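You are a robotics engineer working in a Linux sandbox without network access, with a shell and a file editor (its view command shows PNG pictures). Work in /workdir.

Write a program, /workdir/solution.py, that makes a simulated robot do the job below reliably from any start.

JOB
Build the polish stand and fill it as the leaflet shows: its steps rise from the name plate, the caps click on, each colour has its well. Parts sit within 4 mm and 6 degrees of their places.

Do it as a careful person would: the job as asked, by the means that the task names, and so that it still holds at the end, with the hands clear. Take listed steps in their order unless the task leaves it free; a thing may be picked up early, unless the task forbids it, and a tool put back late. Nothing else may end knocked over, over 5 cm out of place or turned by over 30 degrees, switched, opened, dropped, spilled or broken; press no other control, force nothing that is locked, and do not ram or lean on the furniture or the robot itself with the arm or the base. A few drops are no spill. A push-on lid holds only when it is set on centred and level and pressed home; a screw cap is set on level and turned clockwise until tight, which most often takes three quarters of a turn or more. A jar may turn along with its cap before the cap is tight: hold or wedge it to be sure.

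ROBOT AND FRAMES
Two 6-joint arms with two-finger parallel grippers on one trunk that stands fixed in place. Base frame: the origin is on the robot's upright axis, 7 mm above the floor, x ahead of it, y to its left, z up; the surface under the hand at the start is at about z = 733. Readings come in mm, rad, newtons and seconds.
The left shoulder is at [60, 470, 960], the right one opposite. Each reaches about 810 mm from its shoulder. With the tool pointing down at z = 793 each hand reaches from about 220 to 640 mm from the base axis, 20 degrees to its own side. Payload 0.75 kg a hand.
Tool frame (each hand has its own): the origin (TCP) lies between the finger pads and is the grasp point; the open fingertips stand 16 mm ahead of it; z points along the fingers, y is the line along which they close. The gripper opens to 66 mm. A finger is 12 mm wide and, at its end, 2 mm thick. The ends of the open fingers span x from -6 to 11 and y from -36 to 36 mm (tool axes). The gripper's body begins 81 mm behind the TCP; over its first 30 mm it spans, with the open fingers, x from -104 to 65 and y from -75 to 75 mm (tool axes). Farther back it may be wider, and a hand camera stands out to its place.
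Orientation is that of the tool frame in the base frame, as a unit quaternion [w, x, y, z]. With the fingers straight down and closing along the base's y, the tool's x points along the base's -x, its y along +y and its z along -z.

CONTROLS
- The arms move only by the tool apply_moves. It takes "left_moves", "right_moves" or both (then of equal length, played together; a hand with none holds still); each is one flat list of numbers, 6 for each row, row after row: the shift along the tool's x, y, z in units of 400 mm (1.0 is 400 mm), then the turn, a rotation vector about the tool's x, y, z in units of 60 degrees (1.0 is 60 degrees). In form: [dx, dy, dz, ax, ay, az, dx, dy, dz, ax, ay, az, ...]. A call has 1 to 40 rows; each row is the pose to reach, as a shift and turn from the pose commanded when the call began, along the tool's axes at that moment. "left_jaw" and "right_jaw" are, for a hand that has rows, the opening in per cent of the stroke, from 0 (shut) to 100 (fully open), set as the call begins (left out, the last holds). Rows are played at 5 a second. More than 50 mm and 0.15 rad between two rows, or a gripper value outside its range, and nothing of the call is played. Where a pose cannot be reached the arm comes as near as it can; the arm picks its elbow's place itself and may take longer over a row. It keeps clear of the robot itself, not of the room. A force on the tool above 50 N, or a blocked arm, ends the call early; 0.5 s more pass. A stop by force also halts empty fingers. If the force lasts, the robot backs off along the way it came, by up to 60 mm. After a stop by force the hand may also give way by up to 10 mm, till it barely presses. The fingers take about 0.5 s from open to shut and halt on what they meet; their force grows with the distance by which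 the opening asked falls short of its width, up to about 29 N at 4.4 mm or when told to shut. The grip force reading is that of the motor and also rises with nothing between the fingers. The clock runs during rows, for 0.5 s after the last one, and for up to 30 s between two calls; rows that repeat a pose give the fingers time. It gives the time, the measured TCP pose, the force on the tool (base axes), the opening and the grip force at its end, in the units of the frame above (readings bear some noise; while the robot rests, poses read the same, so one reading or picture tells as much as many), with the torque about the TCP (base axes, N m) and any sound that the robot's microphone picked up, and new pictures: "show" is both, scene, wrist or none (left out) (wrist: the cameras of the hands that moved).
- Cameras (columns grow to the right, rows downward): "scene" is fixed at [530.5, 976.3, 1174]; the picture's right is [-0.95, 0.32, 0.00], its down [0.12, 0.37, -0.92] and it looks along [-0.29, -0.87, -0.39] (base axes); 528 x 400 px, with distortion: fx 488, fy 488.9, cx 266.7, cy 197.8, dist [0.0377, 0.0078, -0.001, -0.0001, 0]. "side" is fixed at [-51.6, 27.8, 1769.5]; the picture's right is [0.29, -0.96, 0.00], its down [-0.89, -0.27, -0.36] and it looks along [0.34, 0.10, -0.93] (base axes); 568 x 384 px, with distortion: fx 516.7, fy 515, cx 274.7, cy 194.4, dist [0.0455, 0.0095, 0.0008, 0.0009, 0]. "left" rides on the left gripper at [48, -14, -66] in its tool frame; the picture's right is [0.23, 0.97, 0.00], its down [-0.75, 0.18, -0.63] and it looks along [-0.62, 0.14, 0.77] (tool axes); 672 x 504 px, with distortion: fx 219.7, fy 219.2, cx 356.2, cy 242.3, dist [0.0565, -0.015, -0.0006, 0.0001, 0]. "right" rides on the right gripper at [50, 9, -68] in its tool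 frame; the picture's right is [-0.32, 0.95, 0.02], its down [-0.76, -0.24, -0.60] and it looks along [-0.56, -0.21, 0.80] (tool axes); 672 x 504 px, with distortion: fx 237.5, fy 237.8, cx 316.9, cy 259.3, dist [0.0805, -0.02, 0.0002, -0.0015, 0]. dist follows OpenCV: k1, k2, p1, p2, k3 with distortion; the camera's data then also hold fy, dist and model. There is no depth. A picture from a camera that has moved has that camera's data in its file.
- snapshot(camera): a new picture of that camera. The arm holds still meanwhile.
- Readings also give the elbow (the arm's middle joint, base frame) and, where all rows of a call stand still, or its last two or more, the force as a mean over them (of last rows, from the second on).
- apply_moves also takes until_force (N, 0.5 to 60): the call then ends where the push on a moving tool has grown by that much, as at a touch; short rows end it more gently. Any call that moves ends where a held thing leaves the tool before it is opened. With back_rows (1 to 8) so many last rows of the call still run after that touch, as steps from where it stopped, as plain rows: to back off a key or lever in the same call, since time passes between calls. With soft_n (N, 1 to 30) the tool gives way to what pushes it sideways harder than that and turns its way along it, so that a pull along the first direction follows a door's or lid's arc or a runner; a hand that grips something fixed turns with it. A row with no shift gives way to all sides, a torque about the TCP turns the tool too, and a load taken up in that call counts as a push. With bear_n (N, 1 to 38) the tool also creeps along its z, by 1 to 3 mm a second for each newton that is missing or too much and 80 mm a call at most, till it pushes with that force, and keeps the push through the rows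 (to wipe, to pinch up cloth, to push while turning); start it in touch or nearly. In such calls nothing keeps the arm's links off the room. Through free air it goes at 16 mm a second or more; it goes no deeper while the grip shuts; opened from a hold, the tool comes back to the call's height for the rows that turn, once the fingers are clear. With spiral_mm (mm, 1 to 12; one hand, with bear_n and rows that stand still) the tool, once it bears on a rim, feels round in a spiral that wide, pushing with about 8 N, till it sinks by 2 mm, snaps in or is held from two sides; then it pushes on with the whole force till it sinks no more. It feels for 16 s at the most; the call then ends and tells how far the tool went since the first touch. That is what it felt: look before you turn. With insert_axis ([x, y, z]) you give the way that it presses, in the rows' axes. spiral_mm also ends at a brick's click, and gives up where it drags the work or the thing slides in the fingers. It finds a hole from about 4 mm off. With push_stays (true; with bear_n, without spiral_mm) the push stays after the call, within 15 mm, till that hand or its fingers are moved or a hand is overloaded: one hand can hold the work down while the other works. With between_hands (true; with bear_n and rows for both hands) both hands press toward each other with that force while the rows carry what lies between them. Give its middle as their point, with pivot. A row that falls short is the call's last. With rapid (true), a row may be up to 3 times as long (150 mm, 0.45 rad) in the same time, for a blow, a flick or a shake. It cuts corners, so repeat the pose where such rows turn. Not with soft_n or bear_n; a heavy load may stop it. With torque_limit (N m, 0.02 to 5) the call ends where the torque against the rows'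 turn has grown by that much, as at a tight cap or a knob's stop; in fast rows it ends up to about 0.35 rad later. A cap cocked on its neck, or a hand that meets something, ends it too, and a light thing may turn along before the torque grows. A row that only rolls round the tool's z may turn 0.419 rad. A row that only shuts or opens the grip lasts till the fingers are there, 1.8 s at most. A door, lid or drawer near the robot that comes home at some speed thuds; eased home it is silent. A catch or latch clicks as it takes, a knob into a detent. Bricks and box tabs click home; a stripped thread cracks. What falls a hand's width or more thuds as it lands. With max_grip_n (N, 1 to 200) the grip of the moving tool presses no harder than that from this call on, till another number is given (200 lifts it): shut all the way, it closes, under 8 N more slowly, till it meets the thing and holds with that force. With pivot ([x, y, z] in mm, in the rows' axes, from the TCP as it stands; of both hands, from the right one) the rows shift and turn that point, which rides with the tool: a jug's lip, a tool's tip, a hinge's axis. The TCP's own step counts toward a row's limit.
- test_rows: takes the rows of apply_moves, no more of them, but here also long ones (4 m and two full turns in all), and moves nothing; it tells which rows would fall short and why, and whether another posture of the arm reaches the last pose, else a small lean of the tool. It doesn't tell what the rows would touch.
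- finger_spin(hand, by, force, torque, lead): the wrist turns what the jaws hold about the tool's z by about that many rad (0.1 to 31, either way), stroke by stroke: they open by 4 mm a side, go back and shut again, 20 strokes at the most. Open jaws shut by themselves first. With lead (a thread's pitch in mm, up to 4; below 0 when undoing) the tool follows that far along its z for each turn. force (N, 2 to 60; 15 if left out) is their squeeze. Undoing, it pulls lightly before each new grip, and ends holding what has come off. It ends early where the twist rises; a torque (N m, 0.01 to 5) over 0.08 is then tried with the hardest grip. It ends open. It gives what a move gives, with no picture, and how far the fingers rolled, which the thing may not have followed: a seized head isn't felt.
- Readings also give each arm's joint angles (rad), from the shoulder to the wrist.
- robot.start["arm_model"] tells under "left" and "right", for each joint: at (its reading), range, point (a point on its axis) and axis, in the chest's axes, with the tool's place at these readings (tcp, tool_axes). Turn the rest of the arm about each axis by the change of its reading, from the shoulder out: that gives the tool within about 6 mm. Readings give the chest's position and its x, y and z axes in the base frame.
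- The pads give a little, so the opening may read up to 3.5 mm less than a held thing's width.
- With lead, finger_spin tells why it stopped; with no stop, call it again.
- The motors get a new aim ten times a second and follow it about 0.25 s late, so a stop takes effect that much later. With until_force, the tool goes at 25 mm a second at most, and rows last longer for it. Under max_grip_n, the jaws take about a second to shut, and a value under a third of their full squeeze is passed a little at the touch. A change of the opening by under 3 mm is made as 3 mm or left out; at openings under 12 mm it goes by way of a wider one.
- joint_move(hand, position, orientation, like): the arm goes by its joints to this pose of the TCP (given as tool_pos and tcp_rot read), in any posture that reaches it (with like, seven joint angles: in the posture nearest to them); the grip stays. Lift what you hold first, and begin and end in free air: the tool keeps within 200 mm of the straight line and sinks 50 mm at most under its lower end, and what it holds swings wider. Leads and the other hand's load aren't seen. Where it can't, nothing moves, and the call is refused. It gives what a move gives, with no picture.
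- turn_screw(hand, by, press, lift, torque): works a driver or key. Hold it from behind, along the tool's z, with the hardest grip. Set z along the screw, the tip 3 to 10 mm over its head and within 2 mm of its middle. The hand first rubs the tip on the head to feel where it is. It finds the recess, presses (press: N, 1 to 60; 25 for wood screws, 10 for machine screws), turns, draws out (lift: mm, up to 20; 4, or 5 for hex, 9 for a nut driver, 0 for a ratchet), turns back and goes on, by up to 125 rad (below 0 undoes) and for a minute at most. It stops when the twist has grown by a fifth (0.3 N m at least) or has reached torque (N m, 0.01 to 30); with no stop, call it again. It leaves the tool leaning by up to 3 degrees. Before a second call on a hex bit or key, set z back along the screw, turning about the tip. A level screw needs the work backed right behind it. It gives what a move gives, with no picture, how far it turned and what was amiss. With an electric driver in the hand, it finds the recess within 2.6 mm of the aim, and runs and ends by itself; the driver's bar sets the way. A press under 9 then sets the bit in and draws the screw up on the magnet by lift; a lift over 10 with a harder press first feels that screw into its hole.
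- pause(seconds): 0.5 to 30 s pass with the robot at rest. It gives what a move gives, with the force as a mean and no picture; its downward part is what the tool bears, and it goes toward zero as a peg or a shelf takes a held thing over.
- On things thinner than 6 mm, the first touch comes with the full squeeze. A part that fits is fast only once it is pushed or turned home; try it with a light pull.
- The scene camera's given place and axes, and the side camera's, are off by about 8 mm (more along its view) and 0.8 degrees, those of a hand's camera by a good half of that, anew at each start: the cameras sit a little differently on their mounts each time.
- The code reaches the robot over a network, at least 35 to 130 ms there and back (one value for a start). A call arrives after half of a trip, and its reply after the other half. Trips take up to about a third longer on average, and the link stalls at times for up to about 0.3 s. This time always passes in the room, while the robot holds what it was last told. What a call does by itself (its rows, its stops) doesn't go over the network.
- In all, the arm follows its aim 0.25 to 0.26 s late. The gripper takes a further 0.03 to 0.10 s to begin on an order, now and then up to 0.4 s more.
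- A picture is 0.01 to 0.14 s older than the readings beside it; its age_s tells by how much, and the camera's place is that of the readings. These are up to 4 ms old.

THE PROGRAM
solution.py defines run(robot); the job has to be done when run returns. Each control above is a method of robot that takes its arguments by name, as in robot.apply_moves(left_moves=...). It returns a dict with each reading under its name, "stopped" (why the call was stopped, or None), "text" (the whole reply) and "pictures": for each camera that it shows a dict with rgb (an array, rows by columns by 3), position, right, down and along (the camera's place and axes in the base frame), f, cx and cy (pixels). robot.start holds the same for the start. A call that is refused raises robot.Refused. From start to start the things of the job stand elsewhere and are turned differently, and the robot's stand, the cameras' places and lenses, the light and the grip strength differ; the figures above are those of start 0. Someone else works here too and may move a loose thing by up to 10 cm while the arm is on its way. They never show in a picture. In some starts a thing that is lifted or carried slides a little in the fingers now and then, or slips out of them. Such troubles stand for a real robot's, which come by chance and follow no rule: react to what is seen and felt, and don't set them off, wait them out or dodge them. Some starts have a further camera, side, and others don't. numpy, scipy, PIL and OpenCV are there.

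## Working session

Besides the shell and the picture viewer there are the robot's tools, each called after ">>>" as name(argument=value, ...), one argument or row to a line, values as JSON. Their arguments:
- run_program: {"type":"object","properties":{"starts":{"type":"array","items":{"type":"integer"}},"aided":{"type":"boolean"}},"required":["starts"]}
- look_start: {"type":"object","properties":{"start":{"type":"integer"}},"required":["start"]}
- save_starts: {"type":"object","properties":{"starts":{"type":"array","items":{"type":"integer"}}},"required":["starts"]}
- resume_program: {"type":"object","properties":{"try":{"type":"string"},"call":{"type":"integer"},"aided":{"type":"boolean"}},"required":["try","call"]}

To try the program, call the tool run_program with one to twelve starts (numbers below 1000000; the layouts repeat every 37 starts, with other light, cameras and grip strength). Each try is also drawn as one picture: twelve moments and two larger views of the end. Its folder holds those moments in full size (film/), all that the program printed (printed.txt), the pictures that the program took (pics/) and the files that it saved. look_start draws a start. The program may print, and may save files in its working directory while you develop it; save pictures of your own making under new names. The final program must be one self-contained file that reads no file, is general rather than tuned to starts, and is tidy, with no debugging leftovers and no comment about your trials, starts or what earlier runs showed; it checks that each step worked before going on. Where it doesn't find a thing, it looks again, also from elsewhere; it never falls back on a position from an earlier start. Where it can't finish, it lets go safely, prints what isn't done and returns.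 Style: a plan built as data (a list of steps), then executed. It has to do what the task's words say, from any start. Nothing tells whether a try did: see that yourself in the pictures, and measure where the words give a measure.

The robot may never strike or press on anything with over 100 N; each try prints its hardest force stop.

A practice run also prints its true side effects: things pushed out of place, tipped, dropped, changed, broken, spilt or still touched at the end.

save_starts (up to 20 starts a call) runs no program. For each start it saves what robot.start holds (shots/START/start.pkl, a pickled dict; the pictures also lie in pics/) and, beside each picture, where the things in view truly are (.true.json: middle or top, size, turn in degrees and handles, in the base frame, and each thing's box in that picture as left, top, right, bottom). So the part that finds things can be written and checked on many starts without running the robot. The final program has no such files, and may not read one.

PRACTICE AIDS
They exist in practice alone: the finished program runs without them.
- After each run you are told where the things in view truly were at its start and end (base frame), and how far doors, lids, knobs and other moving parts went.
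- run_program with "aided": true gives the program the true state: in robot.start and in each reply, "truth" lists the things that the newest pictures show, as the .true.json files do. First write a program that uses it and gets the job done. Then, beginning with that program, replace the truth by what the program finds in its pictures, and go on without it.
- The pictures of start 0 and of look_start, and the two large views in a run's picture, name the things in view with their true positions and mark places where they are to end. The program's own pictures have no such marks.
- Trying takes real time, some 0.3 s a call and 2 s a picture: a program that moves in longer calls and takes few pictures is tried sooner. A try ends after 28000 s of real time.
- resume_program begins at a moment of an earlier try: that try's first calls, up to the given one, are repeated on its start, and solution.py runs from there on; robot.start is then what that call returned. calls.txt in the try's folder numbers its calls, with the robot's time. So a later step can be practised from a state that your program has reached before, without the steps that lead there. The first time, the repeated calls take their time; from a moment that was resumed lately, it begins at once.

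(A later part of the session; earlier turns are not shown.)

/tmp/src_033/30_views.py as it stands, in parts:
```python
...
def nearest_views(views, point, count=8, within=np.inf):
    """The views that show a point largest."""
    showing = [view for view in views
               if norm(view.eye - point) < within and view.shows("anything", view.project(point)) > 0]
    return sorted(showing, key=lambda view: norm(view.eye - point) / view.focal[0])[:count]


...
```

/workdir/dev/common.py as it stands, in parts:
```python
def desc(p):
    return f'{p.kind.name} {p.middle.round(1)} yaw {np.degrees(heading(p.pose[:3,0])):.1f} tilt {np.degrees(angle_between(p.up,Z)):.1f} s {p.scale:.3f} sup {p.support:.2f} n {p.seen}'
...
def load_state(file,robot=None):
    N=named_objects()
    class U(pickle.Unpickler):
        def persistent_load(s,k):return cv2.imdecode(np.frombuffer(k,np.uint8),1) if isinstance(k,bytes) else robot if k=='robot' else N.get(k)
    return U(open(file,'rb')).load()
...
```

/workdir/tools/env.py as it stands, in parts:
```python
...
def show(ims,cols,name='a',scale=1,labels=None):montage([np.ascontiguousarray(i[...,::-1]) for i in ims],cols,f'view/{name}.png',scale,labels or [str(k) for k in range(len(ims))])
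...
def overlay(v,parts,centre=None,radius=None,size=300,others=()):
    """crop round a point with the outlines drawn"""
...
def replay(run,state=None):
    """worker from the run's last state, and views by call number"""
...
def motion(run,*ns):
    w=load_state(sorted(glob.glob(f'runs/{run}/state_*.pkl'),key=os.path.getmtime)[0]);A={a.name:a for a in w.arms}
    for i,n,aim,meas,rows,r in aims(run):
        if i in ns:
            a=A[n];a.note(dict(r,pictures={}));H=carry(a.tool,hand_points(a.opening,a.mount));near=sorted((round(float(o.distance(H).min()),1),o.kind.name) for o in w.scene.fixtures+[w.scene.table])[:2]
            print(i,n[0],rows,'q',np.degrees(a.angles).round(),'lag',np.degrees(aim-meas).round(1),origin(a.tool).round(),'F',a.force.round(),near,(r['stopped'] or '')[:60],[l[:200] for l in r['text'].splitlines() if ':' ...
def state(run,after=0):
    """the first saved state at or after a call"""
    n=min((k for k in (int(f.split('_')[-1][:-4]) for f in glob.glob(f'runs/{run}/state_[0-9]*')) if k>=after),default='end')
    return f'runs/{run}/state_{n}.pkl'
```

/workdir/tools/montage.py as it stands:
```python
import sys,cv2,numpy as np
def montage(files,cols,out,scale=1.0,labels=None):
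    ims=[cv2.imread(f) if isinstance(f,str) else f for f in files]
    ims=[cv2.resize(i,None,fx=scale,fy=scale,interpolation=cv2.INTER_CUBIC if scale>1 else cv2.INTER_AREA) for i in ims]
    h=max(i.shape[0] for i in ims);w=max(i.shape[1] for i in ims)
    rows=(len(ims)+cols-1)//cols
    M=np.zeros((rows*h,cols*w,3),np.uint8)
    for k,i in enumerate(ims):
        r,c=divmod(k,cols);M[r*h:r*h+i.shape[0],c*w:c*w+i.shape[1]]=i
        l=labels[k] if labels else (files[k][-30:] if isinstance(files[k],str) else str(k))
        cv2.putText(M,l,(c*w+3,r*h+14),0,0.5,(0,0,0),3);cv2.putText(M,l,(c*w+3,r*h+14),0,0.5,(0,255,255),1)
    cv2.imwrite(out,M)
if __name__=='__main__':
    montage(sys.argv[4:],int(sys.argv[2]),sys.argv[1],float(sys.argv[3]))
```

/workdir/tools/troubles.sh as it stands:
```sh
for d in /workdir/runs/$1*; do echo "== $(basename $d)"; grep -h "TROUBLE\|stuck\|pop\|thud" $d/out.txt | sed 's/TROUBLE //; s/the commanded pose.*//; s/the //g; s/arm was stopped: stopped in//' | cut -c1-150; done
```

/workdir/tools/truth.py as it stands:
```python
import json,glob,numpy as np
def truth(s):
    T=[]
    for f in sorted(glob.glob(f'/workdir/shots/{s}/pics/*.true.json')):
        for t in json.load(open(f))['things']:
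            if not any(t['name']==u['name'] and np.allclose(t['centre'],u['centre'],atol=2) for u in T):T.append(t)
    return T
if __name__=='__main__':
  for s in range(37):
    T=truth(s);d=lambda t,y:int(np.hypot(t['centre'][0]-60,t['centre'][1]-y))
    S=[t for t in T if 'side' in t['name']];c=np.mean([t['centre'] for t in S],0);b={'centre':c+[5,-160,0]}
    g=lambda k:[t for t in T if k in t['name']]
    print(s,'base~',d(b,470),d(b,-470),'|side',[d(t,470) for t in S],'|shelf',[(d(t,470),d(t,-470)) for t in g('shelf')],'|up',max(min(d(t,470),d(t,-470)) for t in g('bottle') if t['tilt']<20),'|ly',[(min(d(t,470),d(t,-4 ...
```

>>> run_program(
  starts=[501,528,540,541,542,543,544,545,546,547,548,549],
  aided=true,
)

```text
start 501: the program ran to its end; ended at 958 s after 401 calls; force stops 0; side effects: none; picture: runs/033_start501/film.png
truly, at the start (base frame, mm): stepped side middle [430.0, 269.0, 801.0], turned 91.0 degrees; stepped side middle [423.0, 208.0, 800.0], turned 89.0 degrees; bamboo shelf middle [323.0, 457.0, 751.0], turned -120.0 degrees; gel polish bottle middle [389.0, -117.0, 781.0], turned 58.0 degrees; gel polish bottle middle [377.0, -245.0, 771.0], turned -81.0 degrees; gel polish bottle middle [445.0, -48.0, 781.0], turned -125.0 degrees; bamboo shelf middle [309.0, 108.0, 755.0], turned -80.0 degrees; gel polish bottle middle [418.0, -177.0, 781.0], turned 39.0 degrees; gel polish bottle middle [387.0, -43.0, 781.0], turned -175.0 degrees; gel polish bottle middle [438.0, -101.0, 781.0], turned 141.0 degrees; bamboo shelf middle [322.0, -122.0, 755.0], turned 95.0 degrees; gel polish bottle middle [553.0, -10.0, 771.0], turned 91.0 degrees; gel polish bottle middle [510.0, -245.0, 771.0], turned 93.0 degrees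; gel polish bottle middle [516.0, -85.0, 781.0], turned 93.0 degrees; peg cap middle [435.0, 445.0, 745.0], turned 101.0 degrees; peg cap middle [336.0, 323.0, 754.0], turned -100.0 degrees
truly, at the end (base frame, mm): stepped side middle [428.0, 167.0, 804.0], turned -89.0 degrees; stepped side middle [431.0, 19.0, 804.0], turned -89.0 degrees; bamboo shelf middle [429.0, 93.0, 814.0], turned -89.0 degrees; gel polish bottle middle [386.0, 133.0, 816.0], turned 115.0 degrees; gel polish bottle middle [386.0, 91.0, 816.0], turned -175.0 degrees; gel polish bottle middle [387.0, 50.0, 816.0], turned -117.0 degrees; bamboo shelf middle [386.0, 91.0, 786.0], turned 91.0 degrees; gel polish bottle middle [427.0, 133.0, 844.0], turned -37.0 degrees; gel polish bottle middle [428.0, 92.0, 844.0], turned -97.0 degrees; gel polish bottle middle [430.0, 52.0, 844.0], turned 94.0 degrees; bamboo shelf middle [471.0, 94.0, 842.0], turned 91.0 degrees; gel polish bottle middle [470.0, 135.0, 872.0], turned 79.0 degrees; gel polish bottle middle [471.0, 93.0, 872.0], turned 50.0 degrees; gel polish bottle middle [472.0, 53.0, 872.0], turned 108.0 degrees; peg cap middle [388.0, 18.0, 799.0], turned -110.0 degrees; peg cap middle [431.0, 19.0, 827.0], turned 173.0 degrees
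1 troubles; ALL DONE cpu 49 mem 227

start 528: the program ran to its end; ended at 1192 s after 519 calls; force stops 1, the hardest at 53 N; side effects: none; picture: runs/033_start528/film.png
truly, at the start (base frame, mm): stepped side middle [516.0, 189.0, 804.0], turned 85.0 degrees; stepped side middle [511.0, 144.0, 804.0], turned 85.0 degrees; bamboo shelf middle [389.0, 334.0, 758.0], turned 105.0 degrees; gel polish bottle middle [632.0, -61.0, 754.0], turned 90.0 degrees; gel polish bottle middle [502.0, -341.0, 775.0], turned -129.0 degrees; gel polish bottle middle [424.0, -131.0, 784.0], turned -139.0 degrees; bamboo shelf middle [374.0, 32.0, 758.0], turned 92.0 degrees; gel polish bottle middle [499.0, -164.0, 784.0], turned 128.0 degrees; gel polish bottle middle [425.0, -324.0, 775.0], turned -34.0 degrees; gel polish bottle middle [465.0, -205.0, 784.0], turned 86.0 degrees; bamboo shelf middle [369.0, -176.0, 758.0], turned 84.0 degrees; gel polish bottle middle [647.0, 99.0, 755.0], turned -92.0 degrees; gel polish bottle middle [554.0, -337.0, 775.0], turned 30.0 degrees; gel polish bottle middle [616.0, -198.0, 754.0], turned 83.0 degrees; peg cap middle [621.0, 380.0, 748.0], turned -109.0 degrees; peg cap middle [583.0, 309.0, 757.0], turned 82.0 degrees
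truly, at the end (base frame, mm): stepped side middle [502.0, 85.0, 807.0], turned -95.0 degrees; stepped side middle [488.0, -64.0, 807.0], turned -95.0 degrees; bamboo shelf middle [495.0, 11.0, 818.0], turned 85.0 degrees; gel polish bottle middle [457.0, 57.0, 820.0], turned 158.0 degrees; gel polish bottle middle [452.0, 15.0, 820.0], turned 155.0 degrees; gel polish bottle middle [449.0, -25.0, 820.0], turned -125.0 degrees; bamboo shelf middle [452.0, 15.0, 790.0], turned 85.0 degrees; gel polish bottle middle [500.0, 52.0, 848.0], turned -139.0 degrees; gel polish bottle middle [495.0, 10.0, 848.0], turned 53.0 degrees; gel polish bottle middle [491.0, -31.0, 848.0], turned -55.0 degrees; bamboo shelf middle [538.0, 6.0, 846.0], turned 85.0 degrees; gel polish bottle middle [542.0, 47.0, 876.0], turned -17.0 degrees; gel polish bottle middle [538.0, 7.0, 876.0], turned -27.0 degrees; gel polish bottle middle [535.0, -34.0, 876.0], turned -40.0 degrees; peg cap middle [545.0, 81.0, 859.0], turned 139.0 degrees; peg cap middle [502.0, 85.0, 831.0], turned 87.0 degrees
1 troubles; ALL DONE cpu 61 mem 227

start 540: the program ran to its end; ended at 1185 s after 517 calls; force stops 0; side effects: none; picture: runs/033_start540/film.png
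truly, at the start (base frame, mm): stepped side middle [512.0, 188.0, 811.0], turned 83.0 degrees; stepped side middle [506.0, 141.0, 811.0], turned 83.0 degrees; bamboo shelf middle [384.0, 233.0, 762.0], turned -92.0 degrees; gel polish bottle middle [625.0, -213.0, 760.0], turned -97.0 degrees; gel polish bottle middle [454.0, -404.0, 759.0], turned -21.0 degrees; gel polish bottle middle [412.0, -269.0, 790.0], turned -68.0 degrees; bamboo shelf middle [364.0, -7.0, 762.0], turned 75.0 degrees; gel polish bottle middle [487.0, -364.0, 780.0], turned 149.0 degrees; gel polish bottle middle [473.0, -180.0, 790.0], turned -101.0 degrees; gel polish bottle middle [494.0, -241.0, 790.0], turned 62.0 degrees; bamboo shelf middle [336.0, -214.0, 762.0], turned 77.0 degrees; gel polish bottle middle [421.0, -132.0, 790.0], turned -20.0 degrees; gel polish bottle middle [526.0, -153.0, 790.0], turned -89.0 degrees; gel polish bottle middle [636.0, -110.0, 760.0], turned -99.0 degrees; peg cap middle [517.0, 312.0, 762.0], turned -5.0 degrees; peg cap middle [524.0, 393.0, 752.0], turned -16.0 degrees
truly, at the end (base frame, mm): stepped side middle [477.0, -74.0, 814.0], turned -97.0 degrees; stepped side middle [497.0, 80.0, 814.0], turned -97.0 degrees; bamboo shelf middle [531.0, -3.0, 854.0], turned -97.0 degrees; gel polish bottle middle [449.0, 51.0, 826.0], turned -139.0 degrees; gel polish bottle middle [442.0, 9.0, 826.0], turned -124.0 degrees; gel polish bottle middle [438.0, -33.0, 826.0], turned -42.0 degrees; bamboo shelf middle [443.0, 9.0, 795.0], turned 83.0 degrees; gel polish bottle middle [492.0, 45.0, 856.0], turned -113.0 degrees; gel polish bottle middle [485.0, 2.0, 856.0], turned -36.0 degrees; gel polish bottle middle [481.0, -39.0, 856.0],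 turned 112.0 degrees; bamboo shelf middle [486.0, 3.0, 825.0], turned -97.0 degrees; gel polish bottle middle [536.0, 40.0, 885.0], turned 60.0 degrees; gel polish bottle middle [531.0, -2.0, 885.0], turned -45.0 degrees; gel polish bottle middle [526.0, -44.0, 885.0], turned -130.0 degrees; peg cap middle [477.0, -74.0, 838.0], turned 43.0 degrees; peg cap middle [433.0, -68.0, 809.0], turned -144.0 degrees
2 troubles; ALL DONE cpu 58 mem 228

start 541: the program ran to its end; ended at 454 s after 160 calls; force stops 7, the hardest at 52 N; side effects: none; picture: runs/033_start541/film.png
truly, at the start (base frame, mm): stepped side middle [460.0, 353.0, 806.0], turned 88.0 degrees; stepped side middle [458.0, 305.0, 806.0], turned 88.0 degrees; bamboo shelf middle [328.0, 511.0, 756.0], turned 85.0 degrees; gel polish bottle middle [469.0, -52.0, 784.0], turned 100.0 degrees; gel polish bottle middle [366.0, -255.0, 753.0], turned -6.0 degrees; gel polish bottle middle [596.0, 174.0, 758.0], turned 94.0 degrees; bamboo shelf middle [316.0, 168.0, 757.0], turned 88.0 degrees; gel polish bottle middle [556.0, 145.0, 784.0], turned 48.0 degrees; gel polish bottle middle [423.0, -236.0, 754.0], turned -163.0 degrees; gel polish bottle middle [474.0, 17.0, 784.0], turned 149.0 degrees; bamboo shelf middle [311.0, -37.0, 757.0], turned 84.0 degrees; gel polish bottle middle [517.0, -18.0, 784.0], turned 89.0 degrees; gel polish bottle middle [374.0, -7.0, 784.0], turned 56.0 degrees; gel polish bottle middle [461.0, -253.0, 754.0], turned 177.0 degrees; peg cap middle [563.0, 345.0, 756.0], turned 42.0 degrees; peg cap middle [407.0, 477.0, 756.0], turned -144.0 degrees
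truly, at the end (base frame, mm): stepped side middle [460.0, 353.0, 806.0], turned 88.0 degrees; stepped side middle [458.0, 305.0, 806.0], turned 88.0 degrees; bamboo shelf middle [328.0, 511.0, 756.0], turned 85.0 degrees; gel polish bottle middle [469.0, -52.0, 784.0], turned 100.0 degrees; gel polish bottle middle [402.0, -125.0, 784.0], turned 18.0 degrees; gel polish bottle middle [596.0, 174.0, 758.0], turned 94.0 degrees; bamboo shelf middle [316.0, 168.0, 757.0], turned 88.0 degrees; gel polish bottle middle [421.0, 409.0, 784.0], turned 141.0 degrees; gel polish bottle middle [489.0, -347.0, 753.0], turned 17.0 degrees; gel polish bottle middle [474.0, 17.0, 784.0], turned 149.0 degrees; bamboo shelf middle [311.0, -37.0, 757.0], turned 84.0 degrees; gel polish bottle middle [517.0, -18.0, 784.0], turned 89.0 degrees; gel polish bottle middle [374.0, -7.0, 784.0], turned 56.0 degrees; gel polish bottle middle [482.0, -129.0, 784.0], turned 24.0 degrees; peg cap middle [563.0, 345.0, 756.0], turned 42.0 degrees; peg cap middle [407.0, 477.0, 756.0], turned -144.0 degrees
9 troubles; not done: lay the parts out cpu 58 mem 227

start 542: the program ran to its end; ended at 1060 s after 447 calls; force stops 0; side effects: none; picture: runs/033_start542/film.png
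truly, at the start (base frame, mm): stepped side middle [461.0, 142.0, 815.0], turned 90.0 degrees; stepped side middle [461.0, 95.0, 815.0], turned 90.0 degrees; bamboo shelf middle [326.0, 178.0, 766.0], turned 84.0 degrees; gel polish bottle middle [508.0, -360.0, 793.0], turned 9.0 degrees; gel polish bottle middle [418.0, -323.0, 793.0], turned -21.0 degrees; gel polish bottle middle [600.0, 110.0, 776.0], turned 85.0 degrees; bamboo shelf middle [332.0, -43.0, 766.0], turned 95.0 degrees; gel polish bottle middle [410.0, -275.0, 793.0], turned 0.0 degrees; gel polish bottle middle [396.0, -185.0, 793.0], turned -27.0 degrees; gel polish bottle middle [490.0, -235.0, 793.0], turned 114.0 degrees; bamboo shelf middle [336.0, -275.0, 766.0], turned 93.0 degrees; gel polish bottle middle [442.0, -182.0, 793.0], turned -34.0 degrees; gel polish bottle middle [557.0, -267.0, 793.0], turned 75.0 degrees; gel polish bottle middle [420.0, -416.0, 784.0], turned 146.0 degrees; peg cap middle [580.0, -22.0, 755.0], turned -14.0 degrees; peg cap middle [532.0, 341.0, 755.0], turned -3.0 degrees
truly, at the end (base frame, mm): stepped side middle [458.0, -128.0, 818.0], turned -90.0 degrees; stepped side middle [458.0, 31.0, 818.0], turned -90.0 degrees; bamboo shelf middle [503.0, -49.0, 859.0], turned -90.0 degrees; gel polish bottle middle [413.0, -4.0, 831.0], turned -52.0 degrees; gel polish bottle middle [412.0, -49.0, 831.0], turned -159.0 degrees; gel polish bottle middle [411.0, -92.0, 831.0], turned -97.0 degrees; bamboo shelf middle [412.0, -48.0, 799.0], turned 90.0 degrees; gel polish bottle middle [458.0, -4.0, 861.0], turned -28.0 degrees; gel polish bottle middle [457.0, -49.0, 861.0], turned -106.0 degrees; gel polish bottle middle [457.0, -92.0, 861.0],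 turned -118.0 degrees; bamboo shelf middle [457.0, -49.0, 829.0], turned -90.0 degrees; gel polish bottle middle [504.0, -5.0, 891.0], turned -110.0 degrees; gel polish bottle middle [503.0, -49.0, 891.0], turned -4.0 degrees; gel polish bottle middle [503.0, -93.0, 891.0], turned 39.0 degrees; peg cap middle [412.0, -127.0, 813.0], turned -81.0 degrees; peg cap middle [504.0, 31.0, 873.0], turned -170.0 degrees
0 troubles; ALL DONE cpu 51 mem 228

start 543: the program ran to its end; ended at 1269 s after 514 calls; force stops 0; side effects: none; picture: runs/033_start543/film.png
truly, at the start (base frame, mm): stepped side middle [418.0, 312.0, 810.0], turned 92.0 degrees; stepped side middle [420.0, 266.0, 810.0], turned 92.0 degrees; bamboo shelf middle [269.0, 453.0, 762.0], turned -85.0 degrees; gel polish bottle middle [470.0, -75.0, 789.0], turned -136.0 degrees; gel polish bottle middle [440.0, -181.0, 789.0], turned -28.0 degrees; gel polish bottle middle [527.0, 48.0, 789.0], turned 37.0 degrees; bamboo shelf middle [298.0, 133.0, 762.0], turned 99.0 degrees; gel polish bottle middle [428.0, -50.0, 789.0], turned -67.0 degrees; gel polish bottle middle [596.0, -40.0, 759.0], turned 90.0 degrees; gel polish bottle middle [474.0, -13.0, 789.0], turned 71.0 degrees; bamboo shelf middle [312.0, -104.0, 762.0], turned 92.0 degrees; gel polish bottle middle [389.0, -243.0, 780.0], turned -69.0 degrees; gel polish bottle middle [454.0, -235.0, 780.0], turned -61.0 degrees; gel polish bottle middle [396.0, -118.0, 789.0], turned -60.0 degrees; peg cap middle [456.0, 505.0, 752.0], turned -23.0 degrees; peg cap middle [540.0, 181.0, 752.0], turned 175.0 degrees
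truly, at the end (base frame, mm): stepped side middle [421.0, 204.0, 813.0], turned -88.0 degrees; stepped side middle [427.0, 50.0, 813.0], turned -88.0 degrees; bamboo shelf middle [424.0, 128.0, 824.0], turned -88.0 degrees; gel polish bottle middle [378.0, 168.0, 826.0], turned -81.0 degrees; gel polish bottle middle [380.0, 126.0, 826.0], turned -64.0 degrees; gel polish bottle middle [382.0, 83.0, 826.0], turned -18.0 degrees; bamboo shelf middle [380.0, 126.0, 795.0], turned -88.0 degrees; gel polish bottle middle [423.0, 170.0, 855.0], turned 56.0 degrees; gel polish bottle middle [423.0, 128.0, 855.0], turned -172.0 degrees; gel polish bottle middle [425.0, 85.0, 855.0], turned 72.0 degrees; bamboo shelf middle [468.0, 129.0, 853.0], turned 92.0 degrees; gel polish bottle middle [467.0, 171.0, 884.0], turned 35.0 degrees; gel polish bottle middle [468.0, 129.0, 884.0], turned -66.0 degrees; gel polish bottle middle [470.0, 87.0, 884.0], turned 46.0 degrees; peg cap middle [466.0, 206.0, 866.0], turned 6.0 degrees; peg cap middle [472.0, 52.0, 866.0], turned 75.0 degrees
3 troubles; ALL DONE cpu 65 mem 227

start 544: the program ran to its end; ended at 1149 s after 473 calls; force stops 0; side effects: none; picture: runs/033_start544/film.png
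truly, at the start (base frame, mm): stepped side middle [494.0, 226.0, 805.0], turned 84.0 degrees; stepped side middle [489.0, 179.0, 805.0], turned 84.0 degrees; bamboo shelf middle [403.0, 418.0, 746.0], turned -176.0 degrees; gel polish bottle middle [611.0, -142.0, 753.0], turned 84.0 degrees; gel polish bottle middle [390.0, -103.0, 783.0], turned -165.0 degrees; gel polish bottle middle [506.0, -190.0, 783.0], turned -11.0 degrees; bamboo shelf middle [350.0, 58.0, 755.0], turned 87.0 degrees; gel polish bottle middle [470.0, -268.0, 783.0], turned 76.0 degrees; gel polish bottle middle [608.0, -378.0, 752.0], turned 165.0 degrees; gel polish bottle middle [494.0, -125.0, 783.0], turned -113.0 degrees; bamboo shelf middle [324.0, -155.0, 755.0], turned -104.0 degrees; gel polish bottle middle [575.0, 25.0, 783.0], turned -37.0 degrees; gel polish bottle middle [384.0, -174.0, 783.0], turned -99.0 degrees; gel polish bottle middle [414.0, -319.0, 773.0], turned 68.0 degrees; peg cap middle [526.0, 294.0, 755.0], turned 86.0 degrees; peg cap middle [595.0, 404.0, 745.0], turned 67.0 degrees
truly, at the end (base frame, mm): stepped side middle [462.0, -40.0, 808.0], turned -97.0 degrees; stepped side middle [480.0, 117.0, 808.0], turned -97.0 degrees; bamboo shelf middle [470.0, 38.0, 819.0], turned -97.0 degrees; gel polish bottle middle [430.0, 87.0, 821.0], turned -112.0 degrees; gel polish bottle middle [425.0, 43.0, 821.0], turned -118.0 degrees; gel polish bottle middle [419.0, -1.0, 821.0], turned -86.0 degrees; bamboo shelf middle [425.0, 43.0, 789.0], turned 83.0 degrees; gel polish bottle middle [475.0, 81.0, 850.0], turned 9.0 degrees; gel polish bottle middle [470.0, 37.0, 850.0], turned 132.0 degrees; gel polish bottle middle [465.0, -6.0, 850.0], turned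 -159.0 degrees; bamboo shelf middle [516.0, 33.0, 848.0], turned -97.0 degrees; gel polish bottle middle [521.0, 77.0, 880.0], turned -16.0 degrees; gel polish bottle middle [516.0, 32.0, 880.0], turned -22.0 degrees; gel polish bottle middle [510.0, -11.0, 880.0], turned -70.0 degrees; peg cap middle [435.0, 122.0, 803.0], turned -137.0 degrees; peg cap middle [507.0, -45.0, 862.0], turned -47.0 degrees
1 troubles; ALL DONE cpu 52 mem 227

start 545: the program ran to its end; ended at 1312 s after 584 calls; force stops 1, the hardest at 50 N; side effects: none; picture: runs/033_start545/film.png
truly, at the start (base frame, mm): stepped side middle [533.0, 159.0, 805.0], turned 84.0 degrees; stepped side middle [528.0, 113.0, 805.0], turned 84.0 degrees; bamboo shelf middle [406.0, 220.0, 757.0], turned 87.0 degrees; gel polish bottle middle [656.0, -123.0, 769.0], turned 80.0 degrees; gel polish bottle middle [521.0, -397.0, 774.0], turned -24.0 degrees; gel polish bottle middle [645.0, 30.0, 774.0], turned 86.0 degrees; bamboo shelf middle [393.0, -6.0, 757.0], turned -101.0 degrees; gel polish bottle middle [579.0, -381.0, 774.0], turned -47.0 degrees; gel polish bottle middle [581.0, -222.0, 784.0], turned -64.0 degrees; gel polish bottle middle [646.0, -183.0, 770.0], turned 33.0 degrees; bamboo shelf middle [365.0, -203.0, 757.0], turned -87.0 degrees; gel polish bottle middle [548.0, -290.0, 784.0], turned 3.0 degrees; gel polish bottle middle [557.0, -205.0, 784.0], turned 177.0 degrees; gel polish bottle middle [523.0, -182.0, 784.0], turned -83.0 degrees; peg cap middle [528.0, 270.0, 756.0], turned -149.0 degrees; peg cap middle [329.0, -80.0, 747.0], turned -11.0 degrees
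truly, at the end (base frame, mm): stepped side middle [517.0, 51.0, 808.0], turned -95.0 degrees; stepped side middle [503.0, -102.0, 808.0], turned -95.0 degrees; bamboo shelf middle [554.0, -29.0, 847.0], turned 85.0 degrees; gel polish bottle middle [470.0, 21.0, 820.0], turned 132.0 degrees; gel polish bottle middle [464.0, -21.0, 820.0], turned -80.0 degrees; gel polish bottle middle [462.0, -62.0, 820.0], turned 45.0 degrees; bamboo shelf middle [509.0, -26.0, 818.0], turned -95.0 degrees; gel polish bottle middle [513.0, 17.0, 849.0], turned -77.0 degrees; gel polish bottle middle [508.0, -26.0, 849.0], turned -20.0 degrees; gel polish bottle middle [505.0, -68.0, 849.0], turned -148.0 degrees; bamboo shelf middle [465.0, -20.0, 790.0], turned -95.0 degrees; gel polish bottle middle [557.0, 12.0, 878.0], turned -13.0 degrees; gel polish bottle middle [553.0, -30.0, 878.0], turned -132.0 degrees; gel polish bottle middle [550.0, -71.0, 878.0], turned -156.0 degrees; peg cap middle [503.0, -102.0, 832.0], turned -142.0 degrees; peg cap middle [459.0, -98.0, 803.0], turned 177.0 degrees
4 troubles; ALL DONE cpu 59 mem 228

start 546: the program ran to its end; ended at 1036 s after 436 calls; force stops 0; side effects: none; picture: runs/033_start546/film.png
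truly, at the start (base frame, mm): stepped side middle [419.0, 316.0, 807.0], turned 92.0 degrees; stepped side middle [421.0, 271.0, 807.0], turned 92.0 degrees; bamboo shelf middle [299.0, 334.0, 761.0], turned 86.0 degrees; gel polish bottle middle [503.0, -80.0, 787.0], turned 160.0 degrees; gel polish bottle middle [557.0, -202.0, 777.0], turned -24.0 degrees; gel polish bottle middle [578.0, 179.0, 757.0], turned 88.0 degrees; bamboo shelf middle [298.0, 119.0, 761.0], turned -86.0 degrees; gel polish bottle middle [444.0, -83.0, 787.0], turned -85.0 degrees; gel polish bottle middle [553.0, -50.0, 777.0], turned 14.0 degrees; gel polish bottle middle [411.0, -7.0, 787.0], turned -43.0 degrees; bamboo shelf middle [309.0, -81.0, 761.0], turned 87.0 degrees; gel polish bottle middle [327.0, -214.0, 777.0], turned 171.0 degrees; gel polish bottle middle [502.0, -207.0, 777.0], turned -92.0 degrees; gel polish bottle middle [372.0, -49.0, 787.0], turned 118.0 degrees; peg cap middle [491.0, 440.0, 760.0], turned -21.0 degrees; peg cap middle [354.0, 385.0, 760.0], turned -24.0 degrees
truly, at the end (base frame, mm): stepped side middle [420.0, 214.0, 810.0], turned -88.0 degrees; stepped side middle [426.0, 65.0, 810.0], turned -88.0 degrees; bamboo shelf middle [423.0, 140.0, 820.0], turned -88.0 degrees; gel polish bottle middle [378.0, 179.0, 822.0], turned -95.0 degrees; gel polish bottle middle [380.0, 139.0, 822.0], turned -43.0 degrees; gel polish bottle middle [382.0, 97.0, 822.0], turned -5.0 degrees; bamboo shelf middle [379.0, 139.0, 792.0], turned -88.0 degrees; gel polish bottle middle [420.0, 182.0, 850.0], turned 30.0 degrees; gel polish bottle middle [422.0, 141.0, 850.0], turned 94.0 degrees; gel polish bottle middle [424.0, 99.0, 850.0], turned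 34.0 degrees; bamboo shelf middle [466.0, 141.0, 848.0], turned -88.0 degrees; gel polish bottle middle [465.0, 182.0, 878.0], turned 4.0 degrees; gel polish bottle middle [466.0, 142.0, 878.0], turned -91.0 degrees; gel polish bottle middle [466.0, 101.0, 878.0], turned -171.0 degrees; peg cap middle [383.0, 63.0, 805.0], turned -99.0 degrees; peg cap middle [469.0, 67.0, 861.0], turned 81.0 degrees
0 troubles; ALL DONE cpu 47 mem 226

start 547: the program ran to its end; ended at 1555 s after 611 calls; force stops 0; side effects: none; picture: runs/033_start547/film.png
truly, at the start (base frame, mm): stepped side middle [468.0, 258.0, 814.0], turned 88.0 degrees; stepped side middle [466.0, 211.0, 814.0], turned 88.0 degrees; bamboo shelf middle [311.0, 350.0, 765.0], turned -26.0 degrees; gel polish bottle middle [480.0, -104.0, 792.0], turned 120.0 degrees; gel polish bottle middle [443.0, -284.0, 782.0], turned 87.0 degrees; gel polish bottle middle [532.0, -185.0, 792.0], turned -172.0 degrees; bamboo shelf middle [335.0, 75.0, 765.0], turned 86.0 degrees; gel polish bottle middle [488.0, -342.0, 761.0], turned -168.0 degrees; gel polish bottle middle [399.0, -171.0, 792.0], turned -71.0 degrees; gel polish bottle middle [597.0, -84.0, 761.0], turned -90.0 degrees; bamboo shelf middle [312.0, -136.0, 765.0], turned 89.0 degrees; gel polish bottle middle [600.0, -26.0, 761.0], turned 84.0 degrees; gel polish bottle middle [396.0, -75.0, 792.0], turned -6.0 degrees; gel polish bottle middle [372.0, -328.0, 762.0], turned 176.0 degrees; peg cap middle [501.0, 433.0, 754.0], turned 92.0 degrees; peg cap middle [542.0, 390.0, 764.0], turned 69.0 degrees
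truly, at the end (base frame, mm): stepped side middle [462.0, 149.0, 817.0], turned -92.0 degrees; stepped side middle [456.0, -9.0, 817.0], turned -92.0 degrees; bamboo shelf middle [459.0, 70.0, 828.0], turned 88.0 degrees; gel polish bottle middle [414.0, 114.0, 830.0], turned 85.0 degrees; gel polish bottle middle [413.0, 71.0, 830.0], turned -165.0 degrees; gel polish bottle middle [412.0, 29.0, 830.0], turned 141.0 degrees; bamboo shelf middle [413.0, 72.0, 798.0], turned 88.0 degrees; gel polish bottle middle [460.0, 114.0, 859.0], turned 102.0 degrees; gel polish bottle middle [459.0, 70.0, 859.0], turned -96.0 degrees; gel polish bottle middle [458.0, 27.0, 859.0], turned -157.0 degrees; bamboo shelf middle [504.0, 69.0, 857.0], turned 88.0 degrees; gel polish bottle middle [506.0, 113.0, 889.0], turned 57.0 degrees; gel polish bottle middle [504.0, 69.0, 889.0], turned 78.0 degrees; gel polish bottle middle [502.0, 25.0, 889.0], turned -65.0 degrees; peg cap middle [501.0, -11.0, 871.0], turned -31.0 degrees; peg cap middle [417.0, 150.0, 812.0], turned -129.0 degrees
3 troubles; ALL DONE cpu 95 mem 227

start 548: the program ran to its end; ended at 1175 s after 492 calls; force stops 1, the hardest at 50 N; side effects: none; picture: runs/033_start548/film.png
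truly, at the start (base frame, mm): stepped side middle [485.0, 291.0, 805.0], turned 86.0 degrees; stepped side middle [482.0, 244.0, 805.0], turned 86.0 degrees; bamboo shelf middle [594.0, 300.0, 756.0], turned -95.0 degrees; gel polish bottle middle [559.0, -21.0, 784.0], turned 41.0 degrees; gel polish bottle middle [429.0, -247.0, 774.0], turned 23.0 degrees; gel polish bottle middle [549.0, -92.0, 784.0], turned -92.0 degrees; bamboo shelf middle [325.0, 141.0, 757.0], turned 83.0 degrees; gel polish bottle middle [452.0, -96.0, 784.0], turned 138.0 degrees; gel polish bottle middle [400.0, -41.0, 784.0], turned -165.0 degrees; gel polish bottle middle [507.0, -52.0, 784.0], turned -139.0 degrees; bamboo shelf middle [339.0, -95.0, 757.0], turned -98.0 degrees; gel polish bottle middle [534.0, -176.0, 784.0], turned -135.0 degrees; gel polish bottle middle [387.0, -99.0, 784.0], turned 10.0 degrees; gel polish bottle middle [536.0, -256.0, 774.0], turned 108.0 degrees; peg cap middle [605.0, 97.0, 747.0], turned 53.0 degrees; peg cap middle [307.0, 274.0, 747.0], turned 95.0 degrees
truly, at the end (base frame, mm): stepped side middle [476.0, 184.0, 808.0], turned -94.0 degrees; stepped side middle [464.0, 29.0, 808.0], turned -94.0 degrees; bamboo shelf middle [514.0, 103.0, 848.0], turned -94.0 degrees; gel polish bottle middle [427.0, 152.0, 821.0], turned 12.0 degrees; gel polish bottle middle [424.0, 109.0, 821.0], turned 117.0 degrees; gel polish bottle middle [421.0, 66.0, 821.0], turned -93.0 degrees; bamboo shelf middle [425.0, 109.0, 790.0], turned 86.0 degrees; gel polish bottle middle [473.0, 149.0, 850.0], turned -159.0 degrees; gel polish bottle middle [470.0, 107.0, 850.0], turned -130.0 degrees; gel polish bottle middle [466.0, 65.0, 850.0], turned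 -88.0 degrees; bamboo shelf middle [470.0, 107.0, 819.0], turned -94.0 degrees; gel polish bottle middle [517.0, 145.0, 879.0], turned -175.0 degrees; gel polish bottle middle [514.0, 103.0, 879.0], turned 60.0 degrees; gel polish bottle middle [511.0, 62.0, 879.0], turned -176.0 degrees; peg cap middle [509.0, 26.0, 861.0], turned -28.0 degrees; peg cap middle [520.0, 181.0, 861.0], turned -70.0 degrees
3 troubles; ALL DONE cpu 63 mem 227

start 549: the program ran to its end; ended at 1332 s after 589 calls; force stops 0; side effects: none; picture: runs/033_start549/film.png
truly, at the start (base frame, mm): stepped side middle [514.0, 132.0, 812.0], turned 90.0 degrees; stepped side middle [514.0, 86.0, 812.0], turned 90.0 degrees; bamboo shelf middle [393.0, 187.0, 765.0], turned -9.0 degrees; gel polish bottle middle [585.0, -274.0, 792.0], turned -152.0 degrees; gel polish bottle middle [559.0, -415.0, 782.0], turned -85.0 degrees; gel polish bottle middle [582.0, -350.0, 792.0], turned 120.0 degrees; bamboo shelf middle [379.0, -52.0, 765.0], turned -104.0 degrees; gel polish bottle middle [603.0, -113.0, 792.0], turned 45.0 degrees; gel polish bottle middle [664.0, -45.0, 762.0], turned -88.0 degrees; gel polish bottle middle [668.0, -175.0, 771.0], turned -97.0 degrees; bamboo shelf middle [396.0, -251.0, 765.0], turned 98.0 degrees; gel polish bottle middle [447.0, -183.0, 792.0], turned -148.0 degrees; gel polish bottle middle [440.0, -408.0, 782.0], turned -79.0 degrees; gel polish bottle middle [564.0, -221.0, 792.0], turned -127.0 degrees; peg cap middle [424.0, 134.0, 765.0], turned -5.0 degrees; peg cap middle [600.0, 331.0, 755.0], turned -31.0 degrees
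truly, at the end (base frame, mm): stepped side middle [515.0, -127.0, 815.0], turned -90.0 degrees; stepped side middle [514.0, 25.0, 815.0], turned -90.0 degrees; bamboo shelf middle [557.0, -51.0, 854.0], turned -90.0 degrees; gel polish bottle middle [470.0, -9.0, 828.0], turned -165.0 degrees; gel polish bottle middle [469.0, -52.0, 828.0], turned -154.0 degrees; gel polish bottle middle [471.0, -94.0, 828.0], turned 76.0 degrees; bamboo shelf middle [514.0, -51.0, 826.0], turned -90.0 degrees; gel polish bottle middle [514.0, -10.0, 856.0], turned 95.0 degrees; gel polish bottle middle [513.0, -52.0, 856.0], turned 50.0 degrees; gel polish bottle middle [514.0, -93.0, 856.0], turned -85.0 degrees; bamboo shelf middle [470.0, -52.0, 797.0], turned 90.0 degrees; gel polish bottle middle [558.0, -8.0, 885.0], turned -60.0 degrees; gel polish bottle middle [557.0, -52.0, 885.0], turned -167.0 degrees; gel polish bottle middle [558.0, -93.0, 885.0], turned -118.0 degrees; peg cap middle [470.0, 25.0, 811.0], turned 95.0 degrees; peg cap middle [558.0, -126.0, 867.0], turned 152.0 degrees
2 troubles; ALL DONE cpu 60 mem 227
```

```bash
cd /workdir; sh tools/troubles.sh 033 | cut -c1-220
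```

```text
== 033_start501
45  lay parts out: cap is not where it was
== 033_start528
374  click on left cap of top shelf: left arm stopped in row 4 (left hand): force on tool passed its limit at 53 N (readings are from after stop); 
== 033_start540
189  fit top shelf: shelf is not where it was
201  fit top shelf: left arm stopped in row 5 (left hand): held thing left tool; 
== 033_start541
88  lay parts out: right arm stopped in row 5 (right hand): held thing left tool; 
97  lay parts out: bottle is not where it was
104  lay parts out: right arm stopped in row 9 (right hand): force on tool passed its limit at 52 N (readings are from after stop); 
112  lay parts out: right arm stopped in row 9 (right hand): force on tool passed its limit at 51 N (readings are from after stop); 
120  lay parts out: right arm stopped in row 9 (right hand): force on tool passed its limit at 51 N (readings are from after stop); 
128  lay parts out: right arm stopped in row 10 (right hand): force on tool passed its limit at 52 N (readings are from after stop); 
136  lay parts out: right arm stopped in row 9 (right hand): force on tool passed its limit at 50 N (readings are from after stop); 
144  lay parts out: right arm stopped in row 9 (right hand): force on tool passed its limit at 51 N (readings are from after stop); 
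152  lay parts out: right arm stopped in row 9 (right hand): force on tool passed its limit at 52 N (readings are from after stop); 
== 033_start542
== 033_start543
161  fit middle shelf: left arm stopped in row 4 (left hand): held thing left tool; 
176  fit middle shelf: left arm stopped in row 5 (left hand): held thing left tool; 
237  put on left cap of bottom shelf: cap is not where it was
== 033_start544
293  put on right cap of top shelf: cap does not sit right
== 033_start545
    HEARD thud
100  lay parts out: right arm stopped in row 6 (right hand): held thing left tool; 
180  fit left side: side has slid in fingers
361  click on left cap of middle shelf: left arm stopped in row 4 (left hand): force on tool passed its limit at 50 N (readings are from after stop); 
409  put on right cap of top shelf: cap does not sit right
== 033_start546
== 033_start547
    HEARD thud
60  lay parts out: right arm stopped in row 19 (right hand): held thing left tool; 
134  lay parts out: bottle did not stay where it was put
169  lay parts out: right arm stopped in row 5 (right hand): held thing left tool; 
== 033_start548
111  fit bottom shelf: shelf is not where it was
286  click on right cap of top shelf: left arm stopped in row 4 (left hand): force on tool passed its limit at 50 N (readings are from after stop); 
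391  put in left bottle of middle shelf: fingers did not get round bottle
== 033_start549
152  fit right side: side does not go in
309  put on right cap of middle shelf: cap is not where it was
```

```bash
cd /workdir && cut -c1-200 runs/033_start541/out.txt | sed -n 1,110p
```

```text
0 STEP find the base and the leaflet cpu 1
   matches 3954
   plate [18.8 -3.5 -7.4]
44 STEP find the parts cpu 16
    stand [ 0.0  0.0  0.1 -0.0  0.0 -0.0] 0.93 561
44 STOCK 36 [0, 0, 0, 0]
44 STEP lay the parts out cpu 22
44 HOP bottle [555.8 138.3 785.6] yaw -5.0 tilt 0.4 s 1.032 sup 0.82 n 391 1.4 l g[ 0  0 54] w16 t15>15 [424 407 751]
    refit bottle [-0.4  0.4  0.6  0.1  0.1 -0.2] 0.76 81
    refit bottle [-0.1  0.2  0.2 -0.1  0.0 -0.2] 0.81 87
    closed 15.5 [ 0.3 -0.1 -0.6 -0.2 -0.0 -0.0]
    SLID [67.0 69.0 32.0 25.0 69.0 76.0 67.0 72.0]
    load [-3.3  0.3 -0.4 -0.2 -4.9  0.1] 0.74 60
    let go [ 2.9 -1.2  2.3 -0.2 -0.5 -0.0] seen [ 0.3 -3.4  0.5  0.5 -0.5  1.5] 0.78 163
56 HOP bottle [ 362.7 -258.2  754.3] yaw 144.1 tilt 91.6 s 1.032 sup 0.78 n 398 2.1 r g[ 0  0 50] w16 t32>60 [ 397 -129  752]
    refit bottle [ 0.7  0.1  0.9  0.1 -0.0 -0.2] 0.82 89
    refit bottle [ 0.3 -0.3  0.3  0.1  0.0 -0.1] 0.82 106
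    closed 15.5 [ 1.3  1.4 -0.6  0.4 -0.3 -0.1]
    load [ 0.7 -0.5  0.1  0.1  2.9 -0.7] 0.78 80
    let go [ 1.5  0.2  0.4  0.0 -0.4  0.1] seen [ 2.3  0.2  0.4 -0.2 -0.9  0.0] 0.82 220
69 HOP bottle [ 457.5 -257.8  755.8] yaw -179.2 tilt 89.7 s 1.032 sup 0.85 n 290 2.6 r g[ 0  0 17] w28 t33>60 [ 480 -133  751]
    refit bottle [ 0.5  0.1 -0.1 -0.1  0.0 -0.3] 0.89 80
    refit bottle [-0.1  0.1 -0.1 -0.1  0.0  0.1] 0.91 93
    closed 27.1 [ 0.9 -1.6 -1.3  0.2 -0.2 -0.1]
    load [ 0.2 -0.1  0.1 -0.1  0.7  0.6] 0.80 87
    let go [ 0.7  0.3  0.4  0.1 -0.3  0.2] seen [ 0.4  0.6  0.7  1.1 -0.8 -0.7] 0.82 218
81 HOP bottle [ 419.2 -239.7  755.6] yaw -139.9 tilt 89.0 s 1.032 sup 0.79 n 362 2.0 r g[ 0  0 51] w16 t44>45 [400 -67 752]
    refit bottle [ 0.5  0.5  0.3  0.1  0.0 -0.1] 0.81 94
    refit bottle [-0.2 -0.0  0.9  0.5  0.1  0.0] 0.87 78
    closed 15.6 [ 1.2 -0.5 -1.0 -0.0 -0.3 -0.3]
     [] 195.9830353718867
88 TROUBLE  lay the parts out: the right arm stopped in row 5 (right hand): the held thing left the tool; the commanded pose is now the measured one
88 STEP find the parts cpu 31
    stand [ 0.6 -2.3 -0.5  0.0 -0.1 -0.2] 0.84 34
96 STOCK 5 [0, 0, 0, 0]
96 STEP lay the parts out cpu 32
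96 HOP bottle [ 428.0 -310.1  756.5] yaw -173.2 tilt 89.8 s 1.032 sup 0.84 n 311 2.0 r g[ 0  0 51] w16 t45>45 [400 -67 752]
    refit bottle [-0.6 -1.3 -0.0 -0.0 -0.0 -3.1] 0.03 97
97 TROUBLE  lay the parts out: the bottle is not where it was
97 STEP find the parts cpu 35
    stand [-0.5  1.4  0.0  0.0 -0.0  0.1] 0.91 107
    refit bottle [ 2.1 -0.4 -0.1 -0.0 -0.0 -1.3] 0.03 279
103 STOCK 6 [0, 0, 0, 0]
103 STEP lay the parts out cpu 36
103 HOP bottle [ 484.6 -351.9  755.6] yaw 168.0 tilt 91.3 s 1.032 sup 0.84 n 278 2.0 r g[ 0  0 51] w16 t46>45 [400 -67 752]
     [] 61.35175514371373
104 TROUBLE  lay the parts out: the right arm stopped in row 9 (right hand): the force on the tool passed its limit at 52 N (the readings are from after the stop); the commanded pose is now the measur
104 STEP find the parts cpu 38
    stand [-0.2 -1.9 -0.1 -0.0  0.0  0.4] 0.80 27
    refit bottle [-0.1 -0.3 -0.1 -0.1 -0.0  0.8] 0.77 73
111 STOCK 5 [0, 0, 0, 0]
111 STEP lay the parts out cpu 38
111 HOP bottle [ 484.8 -351.7  755.6] yaw 101.2 tilt 91.7 s 1.032 sup 0.84 n 278 2.0 r g[ 0  0 51] w16 t47>45 [400 -67 752]
     [] 59.54227838815751
112 TROUBLE  lay the parts out: the right arm stopped in row 9 (right hand): the force on the tool passed its limit at 51 N (the readings are from after the stop); the commanded pose is now the measur
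112 STEP find the parts cpu 42
    stand [ 0.1 -1.5  0.1  0.0  0.0  0.3] 0.81 26
    refit bottle [ 0.1  0.1  0.1 -0.1  0.1  0.8] 0.76 73
119 STOCK 5 [0, 0, 0, 0]
119 STEP lay the parts out cpu 42
119 HOP bottle [ 484.8 -351.8  755.6] yaw 101.6 tilt 91.8 s 1.032 sup 0.84 n 278 2.0 r g[ 0  0 51] w16 t47>45 [400 -67 752]
     [] 59.92803051543916
120 TROUBLE  lay the parts out: the right arm stopped in row 9 (right hand): the force on the tool passed its limit at 51 N (the readings are from after the stop); the commanded pose is now the measur
120 STEP find the parts cpu 45
    stand [ 0.4 -0.8  0.2 -0.0  0.0  0.2] 0.76 27
    refit bottle [-0.2 -0.0 -0.0 -0.1 -0.1 -1.3] 0.78 71
127 STOCK 5 [0, 0, 0, 0]
127 STEP lay the parts out cpu 45
127 HOP bottle [ 484.8 -351.7  755.5] yaw 101.3 tilt 92.0 s 1.032 sup 0.84 n 278 2.0 r g[ 0  0 51] w16 t47>45 [400 -67 752]
     [] 60.33041006724075
128 TROUBLE  lay the parts out: the right arm stopped in row 10 (right hand): the force on the tool passed its limit at 52 N (the readings are from after the stop); the commanded pose is now the measu
128 STEP find the parts cpu 48
    stand [-0.2 -0.9 -0.0 -0.0  0.0  0.1] 0.73 27
    refit bottle [ 0.0 -0.1 -0.0 -0.0  0.1  0.5] 0.75 71
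135 STOCK 5 [0, 0, 0, 0]
135 STEP lay the parts out cpu 48
135 HOP bottle [ 484.8 -351.7  755.7] yaw 100.9 tilt 92.0 s 1.032 sup 0.84 n 278 2.0 r g[ 0  0 51] w16 t47>45 [400 -67 752]
     [] 59.44352449585854
136 TROUBLE  lay the parts out: the right arm stopped in row 9 (right hand): the force on the tool passed its limit at 50 N (the readings are from after the stop); the commanded pose is now the measur
136 STEP find the parts cpu 51
    stand [ 0.3 -0.7  0.0 -0.0 -0.0  0.1] 0.75 27
    refit bottle [ 0.0 -0.1  0.0 -0.0 -0.0  0.6] 0.76 71
143 STOCK 5 [0, 0, 0, 0]
143 STEP lay the parts out cpu 52
143 HOP bottle [ 484.8 -351.7  755.5] yaw 101.1 tilt 92.0 s 1.032 sup 0.84 n 278 2.0 r g[ 0  0 51] w16 t47>45 [400 -67 752]
     [] 59.31542186467676
144 TROUBLE  lay the parts out: the right arm stopped in row 9 (right hand): the force on the tool passed its limit at 51 N (the readings are from after the stop); the commanded pose is now the measur
144 STEP find the parts cpu 55
    stand [ 0.1  3.4  0.6 -0.0  0.0  0.1] 0.86 52
    refit bottle [-0.1  0.1 -0.0 -0.0 -0.0 -1.1] 0.78 72
151 STOCK 5 [0, 0, 0, 0]
151 STEP lay the parts out cpu 55
151 HOP bottle [ 484.8 -351.7  755.7] yaw 100.8 tilt 91.9 s 1.032 sup 0.84 n 278 2.0 r g[ 0  0 51] w16 t47>45 [400 -67 752]
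     [] 59.540324309712275
152 TROUBLE  lay the parts out: the right arm stopped in row 9 (right hand): the force on the tool passed its limit at 52 N (the readings are from after the stop); the commanded pose is now the measur
152 STEP find the parts cpu 58
    stand [ 0.1 -1.1 -0.7  0.0 -0.0  0.1] 0.76 27
    refit bottle [ 0.0 -0.1  0.0 -0.0 -0.0  1.0] 0.79 71
159 STOCK 5 [0, 0, 0, 0]
not done: lay the parts out
not done: read the chart
not done: fit the right side
not done: fit the left side
not done: fit the bottom shelf
not done: fit the middle shelf
not done: fit the top shelf
not done: put on the right cap of the bottom shelf
not done: click on the right cap of the bottom shelf
not done: put on the left cap of the bottom shelf
not done: click on the left cap of the bottom shelf
```

```bash
cd /workdir && ./py - <<'E'
from env import *
run='033_start541'
motion(run,103,104,105,106,112)
w=load_state(state(run,103));sc=w.scene
for f in sc.fixtures:print(desc(f),f.kind.pieces[0].half,f.kind.pieces[0].middle)
w,V,C=replay(run,state(run,103));sc=w.scene
b=[f for f in sc.fixtures if f.kind.name=='basin']
vs=[V[i] for i in sorted(V) if i<=44]
near=nearest_views(vs,np.array([484,-420,800.]),3)+[V[i] for i in sorted(V) if 104<i<112][:3]
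show([overlay(v,b or [sc.base],False,size=560) for v in near],3)
E
```

```text
103 r 10 q [   9.   41.   67.   17.   95. -144.] lag [ 0.1 -0.5 -0.6  0.   0.  -0.4] [ 493. -348.  887.] F [-17.  -2.  -1.] [(126.5, 'table'), (219.0, 'leaflet')]  ["right joints allow a turn about the tool's z of: [5.585, -0.524]"]
104 r 9 q [   0.   35.   88.   45.   71. -140.] lag [-4.9  3.1  5.8  1.5 -2.7  7.6] [ 512. -339.  870.] F [-13.   0.   1.] [(107.1, 'table'), (234.5, 'leaflet')] stopped in row 9 (right hand): the force on the tool passed  ["right joints allow a turn about the tool's z of: [5.411, -0.524]", 'stopped in row 9 (right hand): the force on the tool passed its limit at 52 N (the readings are from after the stop); the commanded pose is now the measured one']
105 l 0 q [  0. -17. 108.   2.  91.  -4.] lag [ 0.  -0.7 -0.4  0.   0.1  0. ] [ 328.  471. 1062.] F [ 5.  1. -0.] [(78.6, 'trunk'), (285.2, 'basin')]  []
106 r 0 q [   0.   35.   88.   45.   71. -140.] lag [ 0.  -1.2 -0.4 -0.1  0.   0.2] [ 513. -339.  870.] F [ 0.  0. -1.] [(107.2, 'table'), (234.5, 'leaflet')]  []
112 r 10 q [  -5.   36.   84.   45.   73. -140.] lag [-0.3  1.7  8.8  2.5 -3.9  7.7] [ 530. -377.  871.] F [-14.   2.   2.] [(107.8, 'table'), (258.9, 'leaflet')] stopped in row 9 (right hand): the force on the tool passed  ["right joints allow a turn about the tool's z of: [5.411, -0.524]", 'stopped in row 9 (right hand): the force on the tool passed its limit at 51 N (the readings are from after the stop); the commanded pose is now the measured one']
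base [452.9 156.9 758.7] yaw -2.9 tilt 0.1 s 1.032 sup 0.00 n 0 [71.8 94.4  7.5] [0.  0.  7.5]
leaflet [698.6  77.5 877.2] yaw -91.4 tilt 60.1 s 1.000 sup 0.90 n 1018 [211.  153.   12.5] [  0.    0.  -12.5]
rack [452.8 157.8 757.5] yaw -2.8 tilt 0.1 s 1.032 sup 0.00 n 0 [52. 35.  6.] [  0. 160.   6.]
trunk [  0.   0. 750.] yaw 0.0 tilt 0.0 s 1.000 sup 0.00 n 0 [180. 590.  31.] [  0.   0. 806.]
basin [651.3 696.4 781.5] yaw -2.8 tilt 0.0 s 1.022 sup 0.83 n 425 [171. 128.  53.] [ 0.  6. 33.]
```

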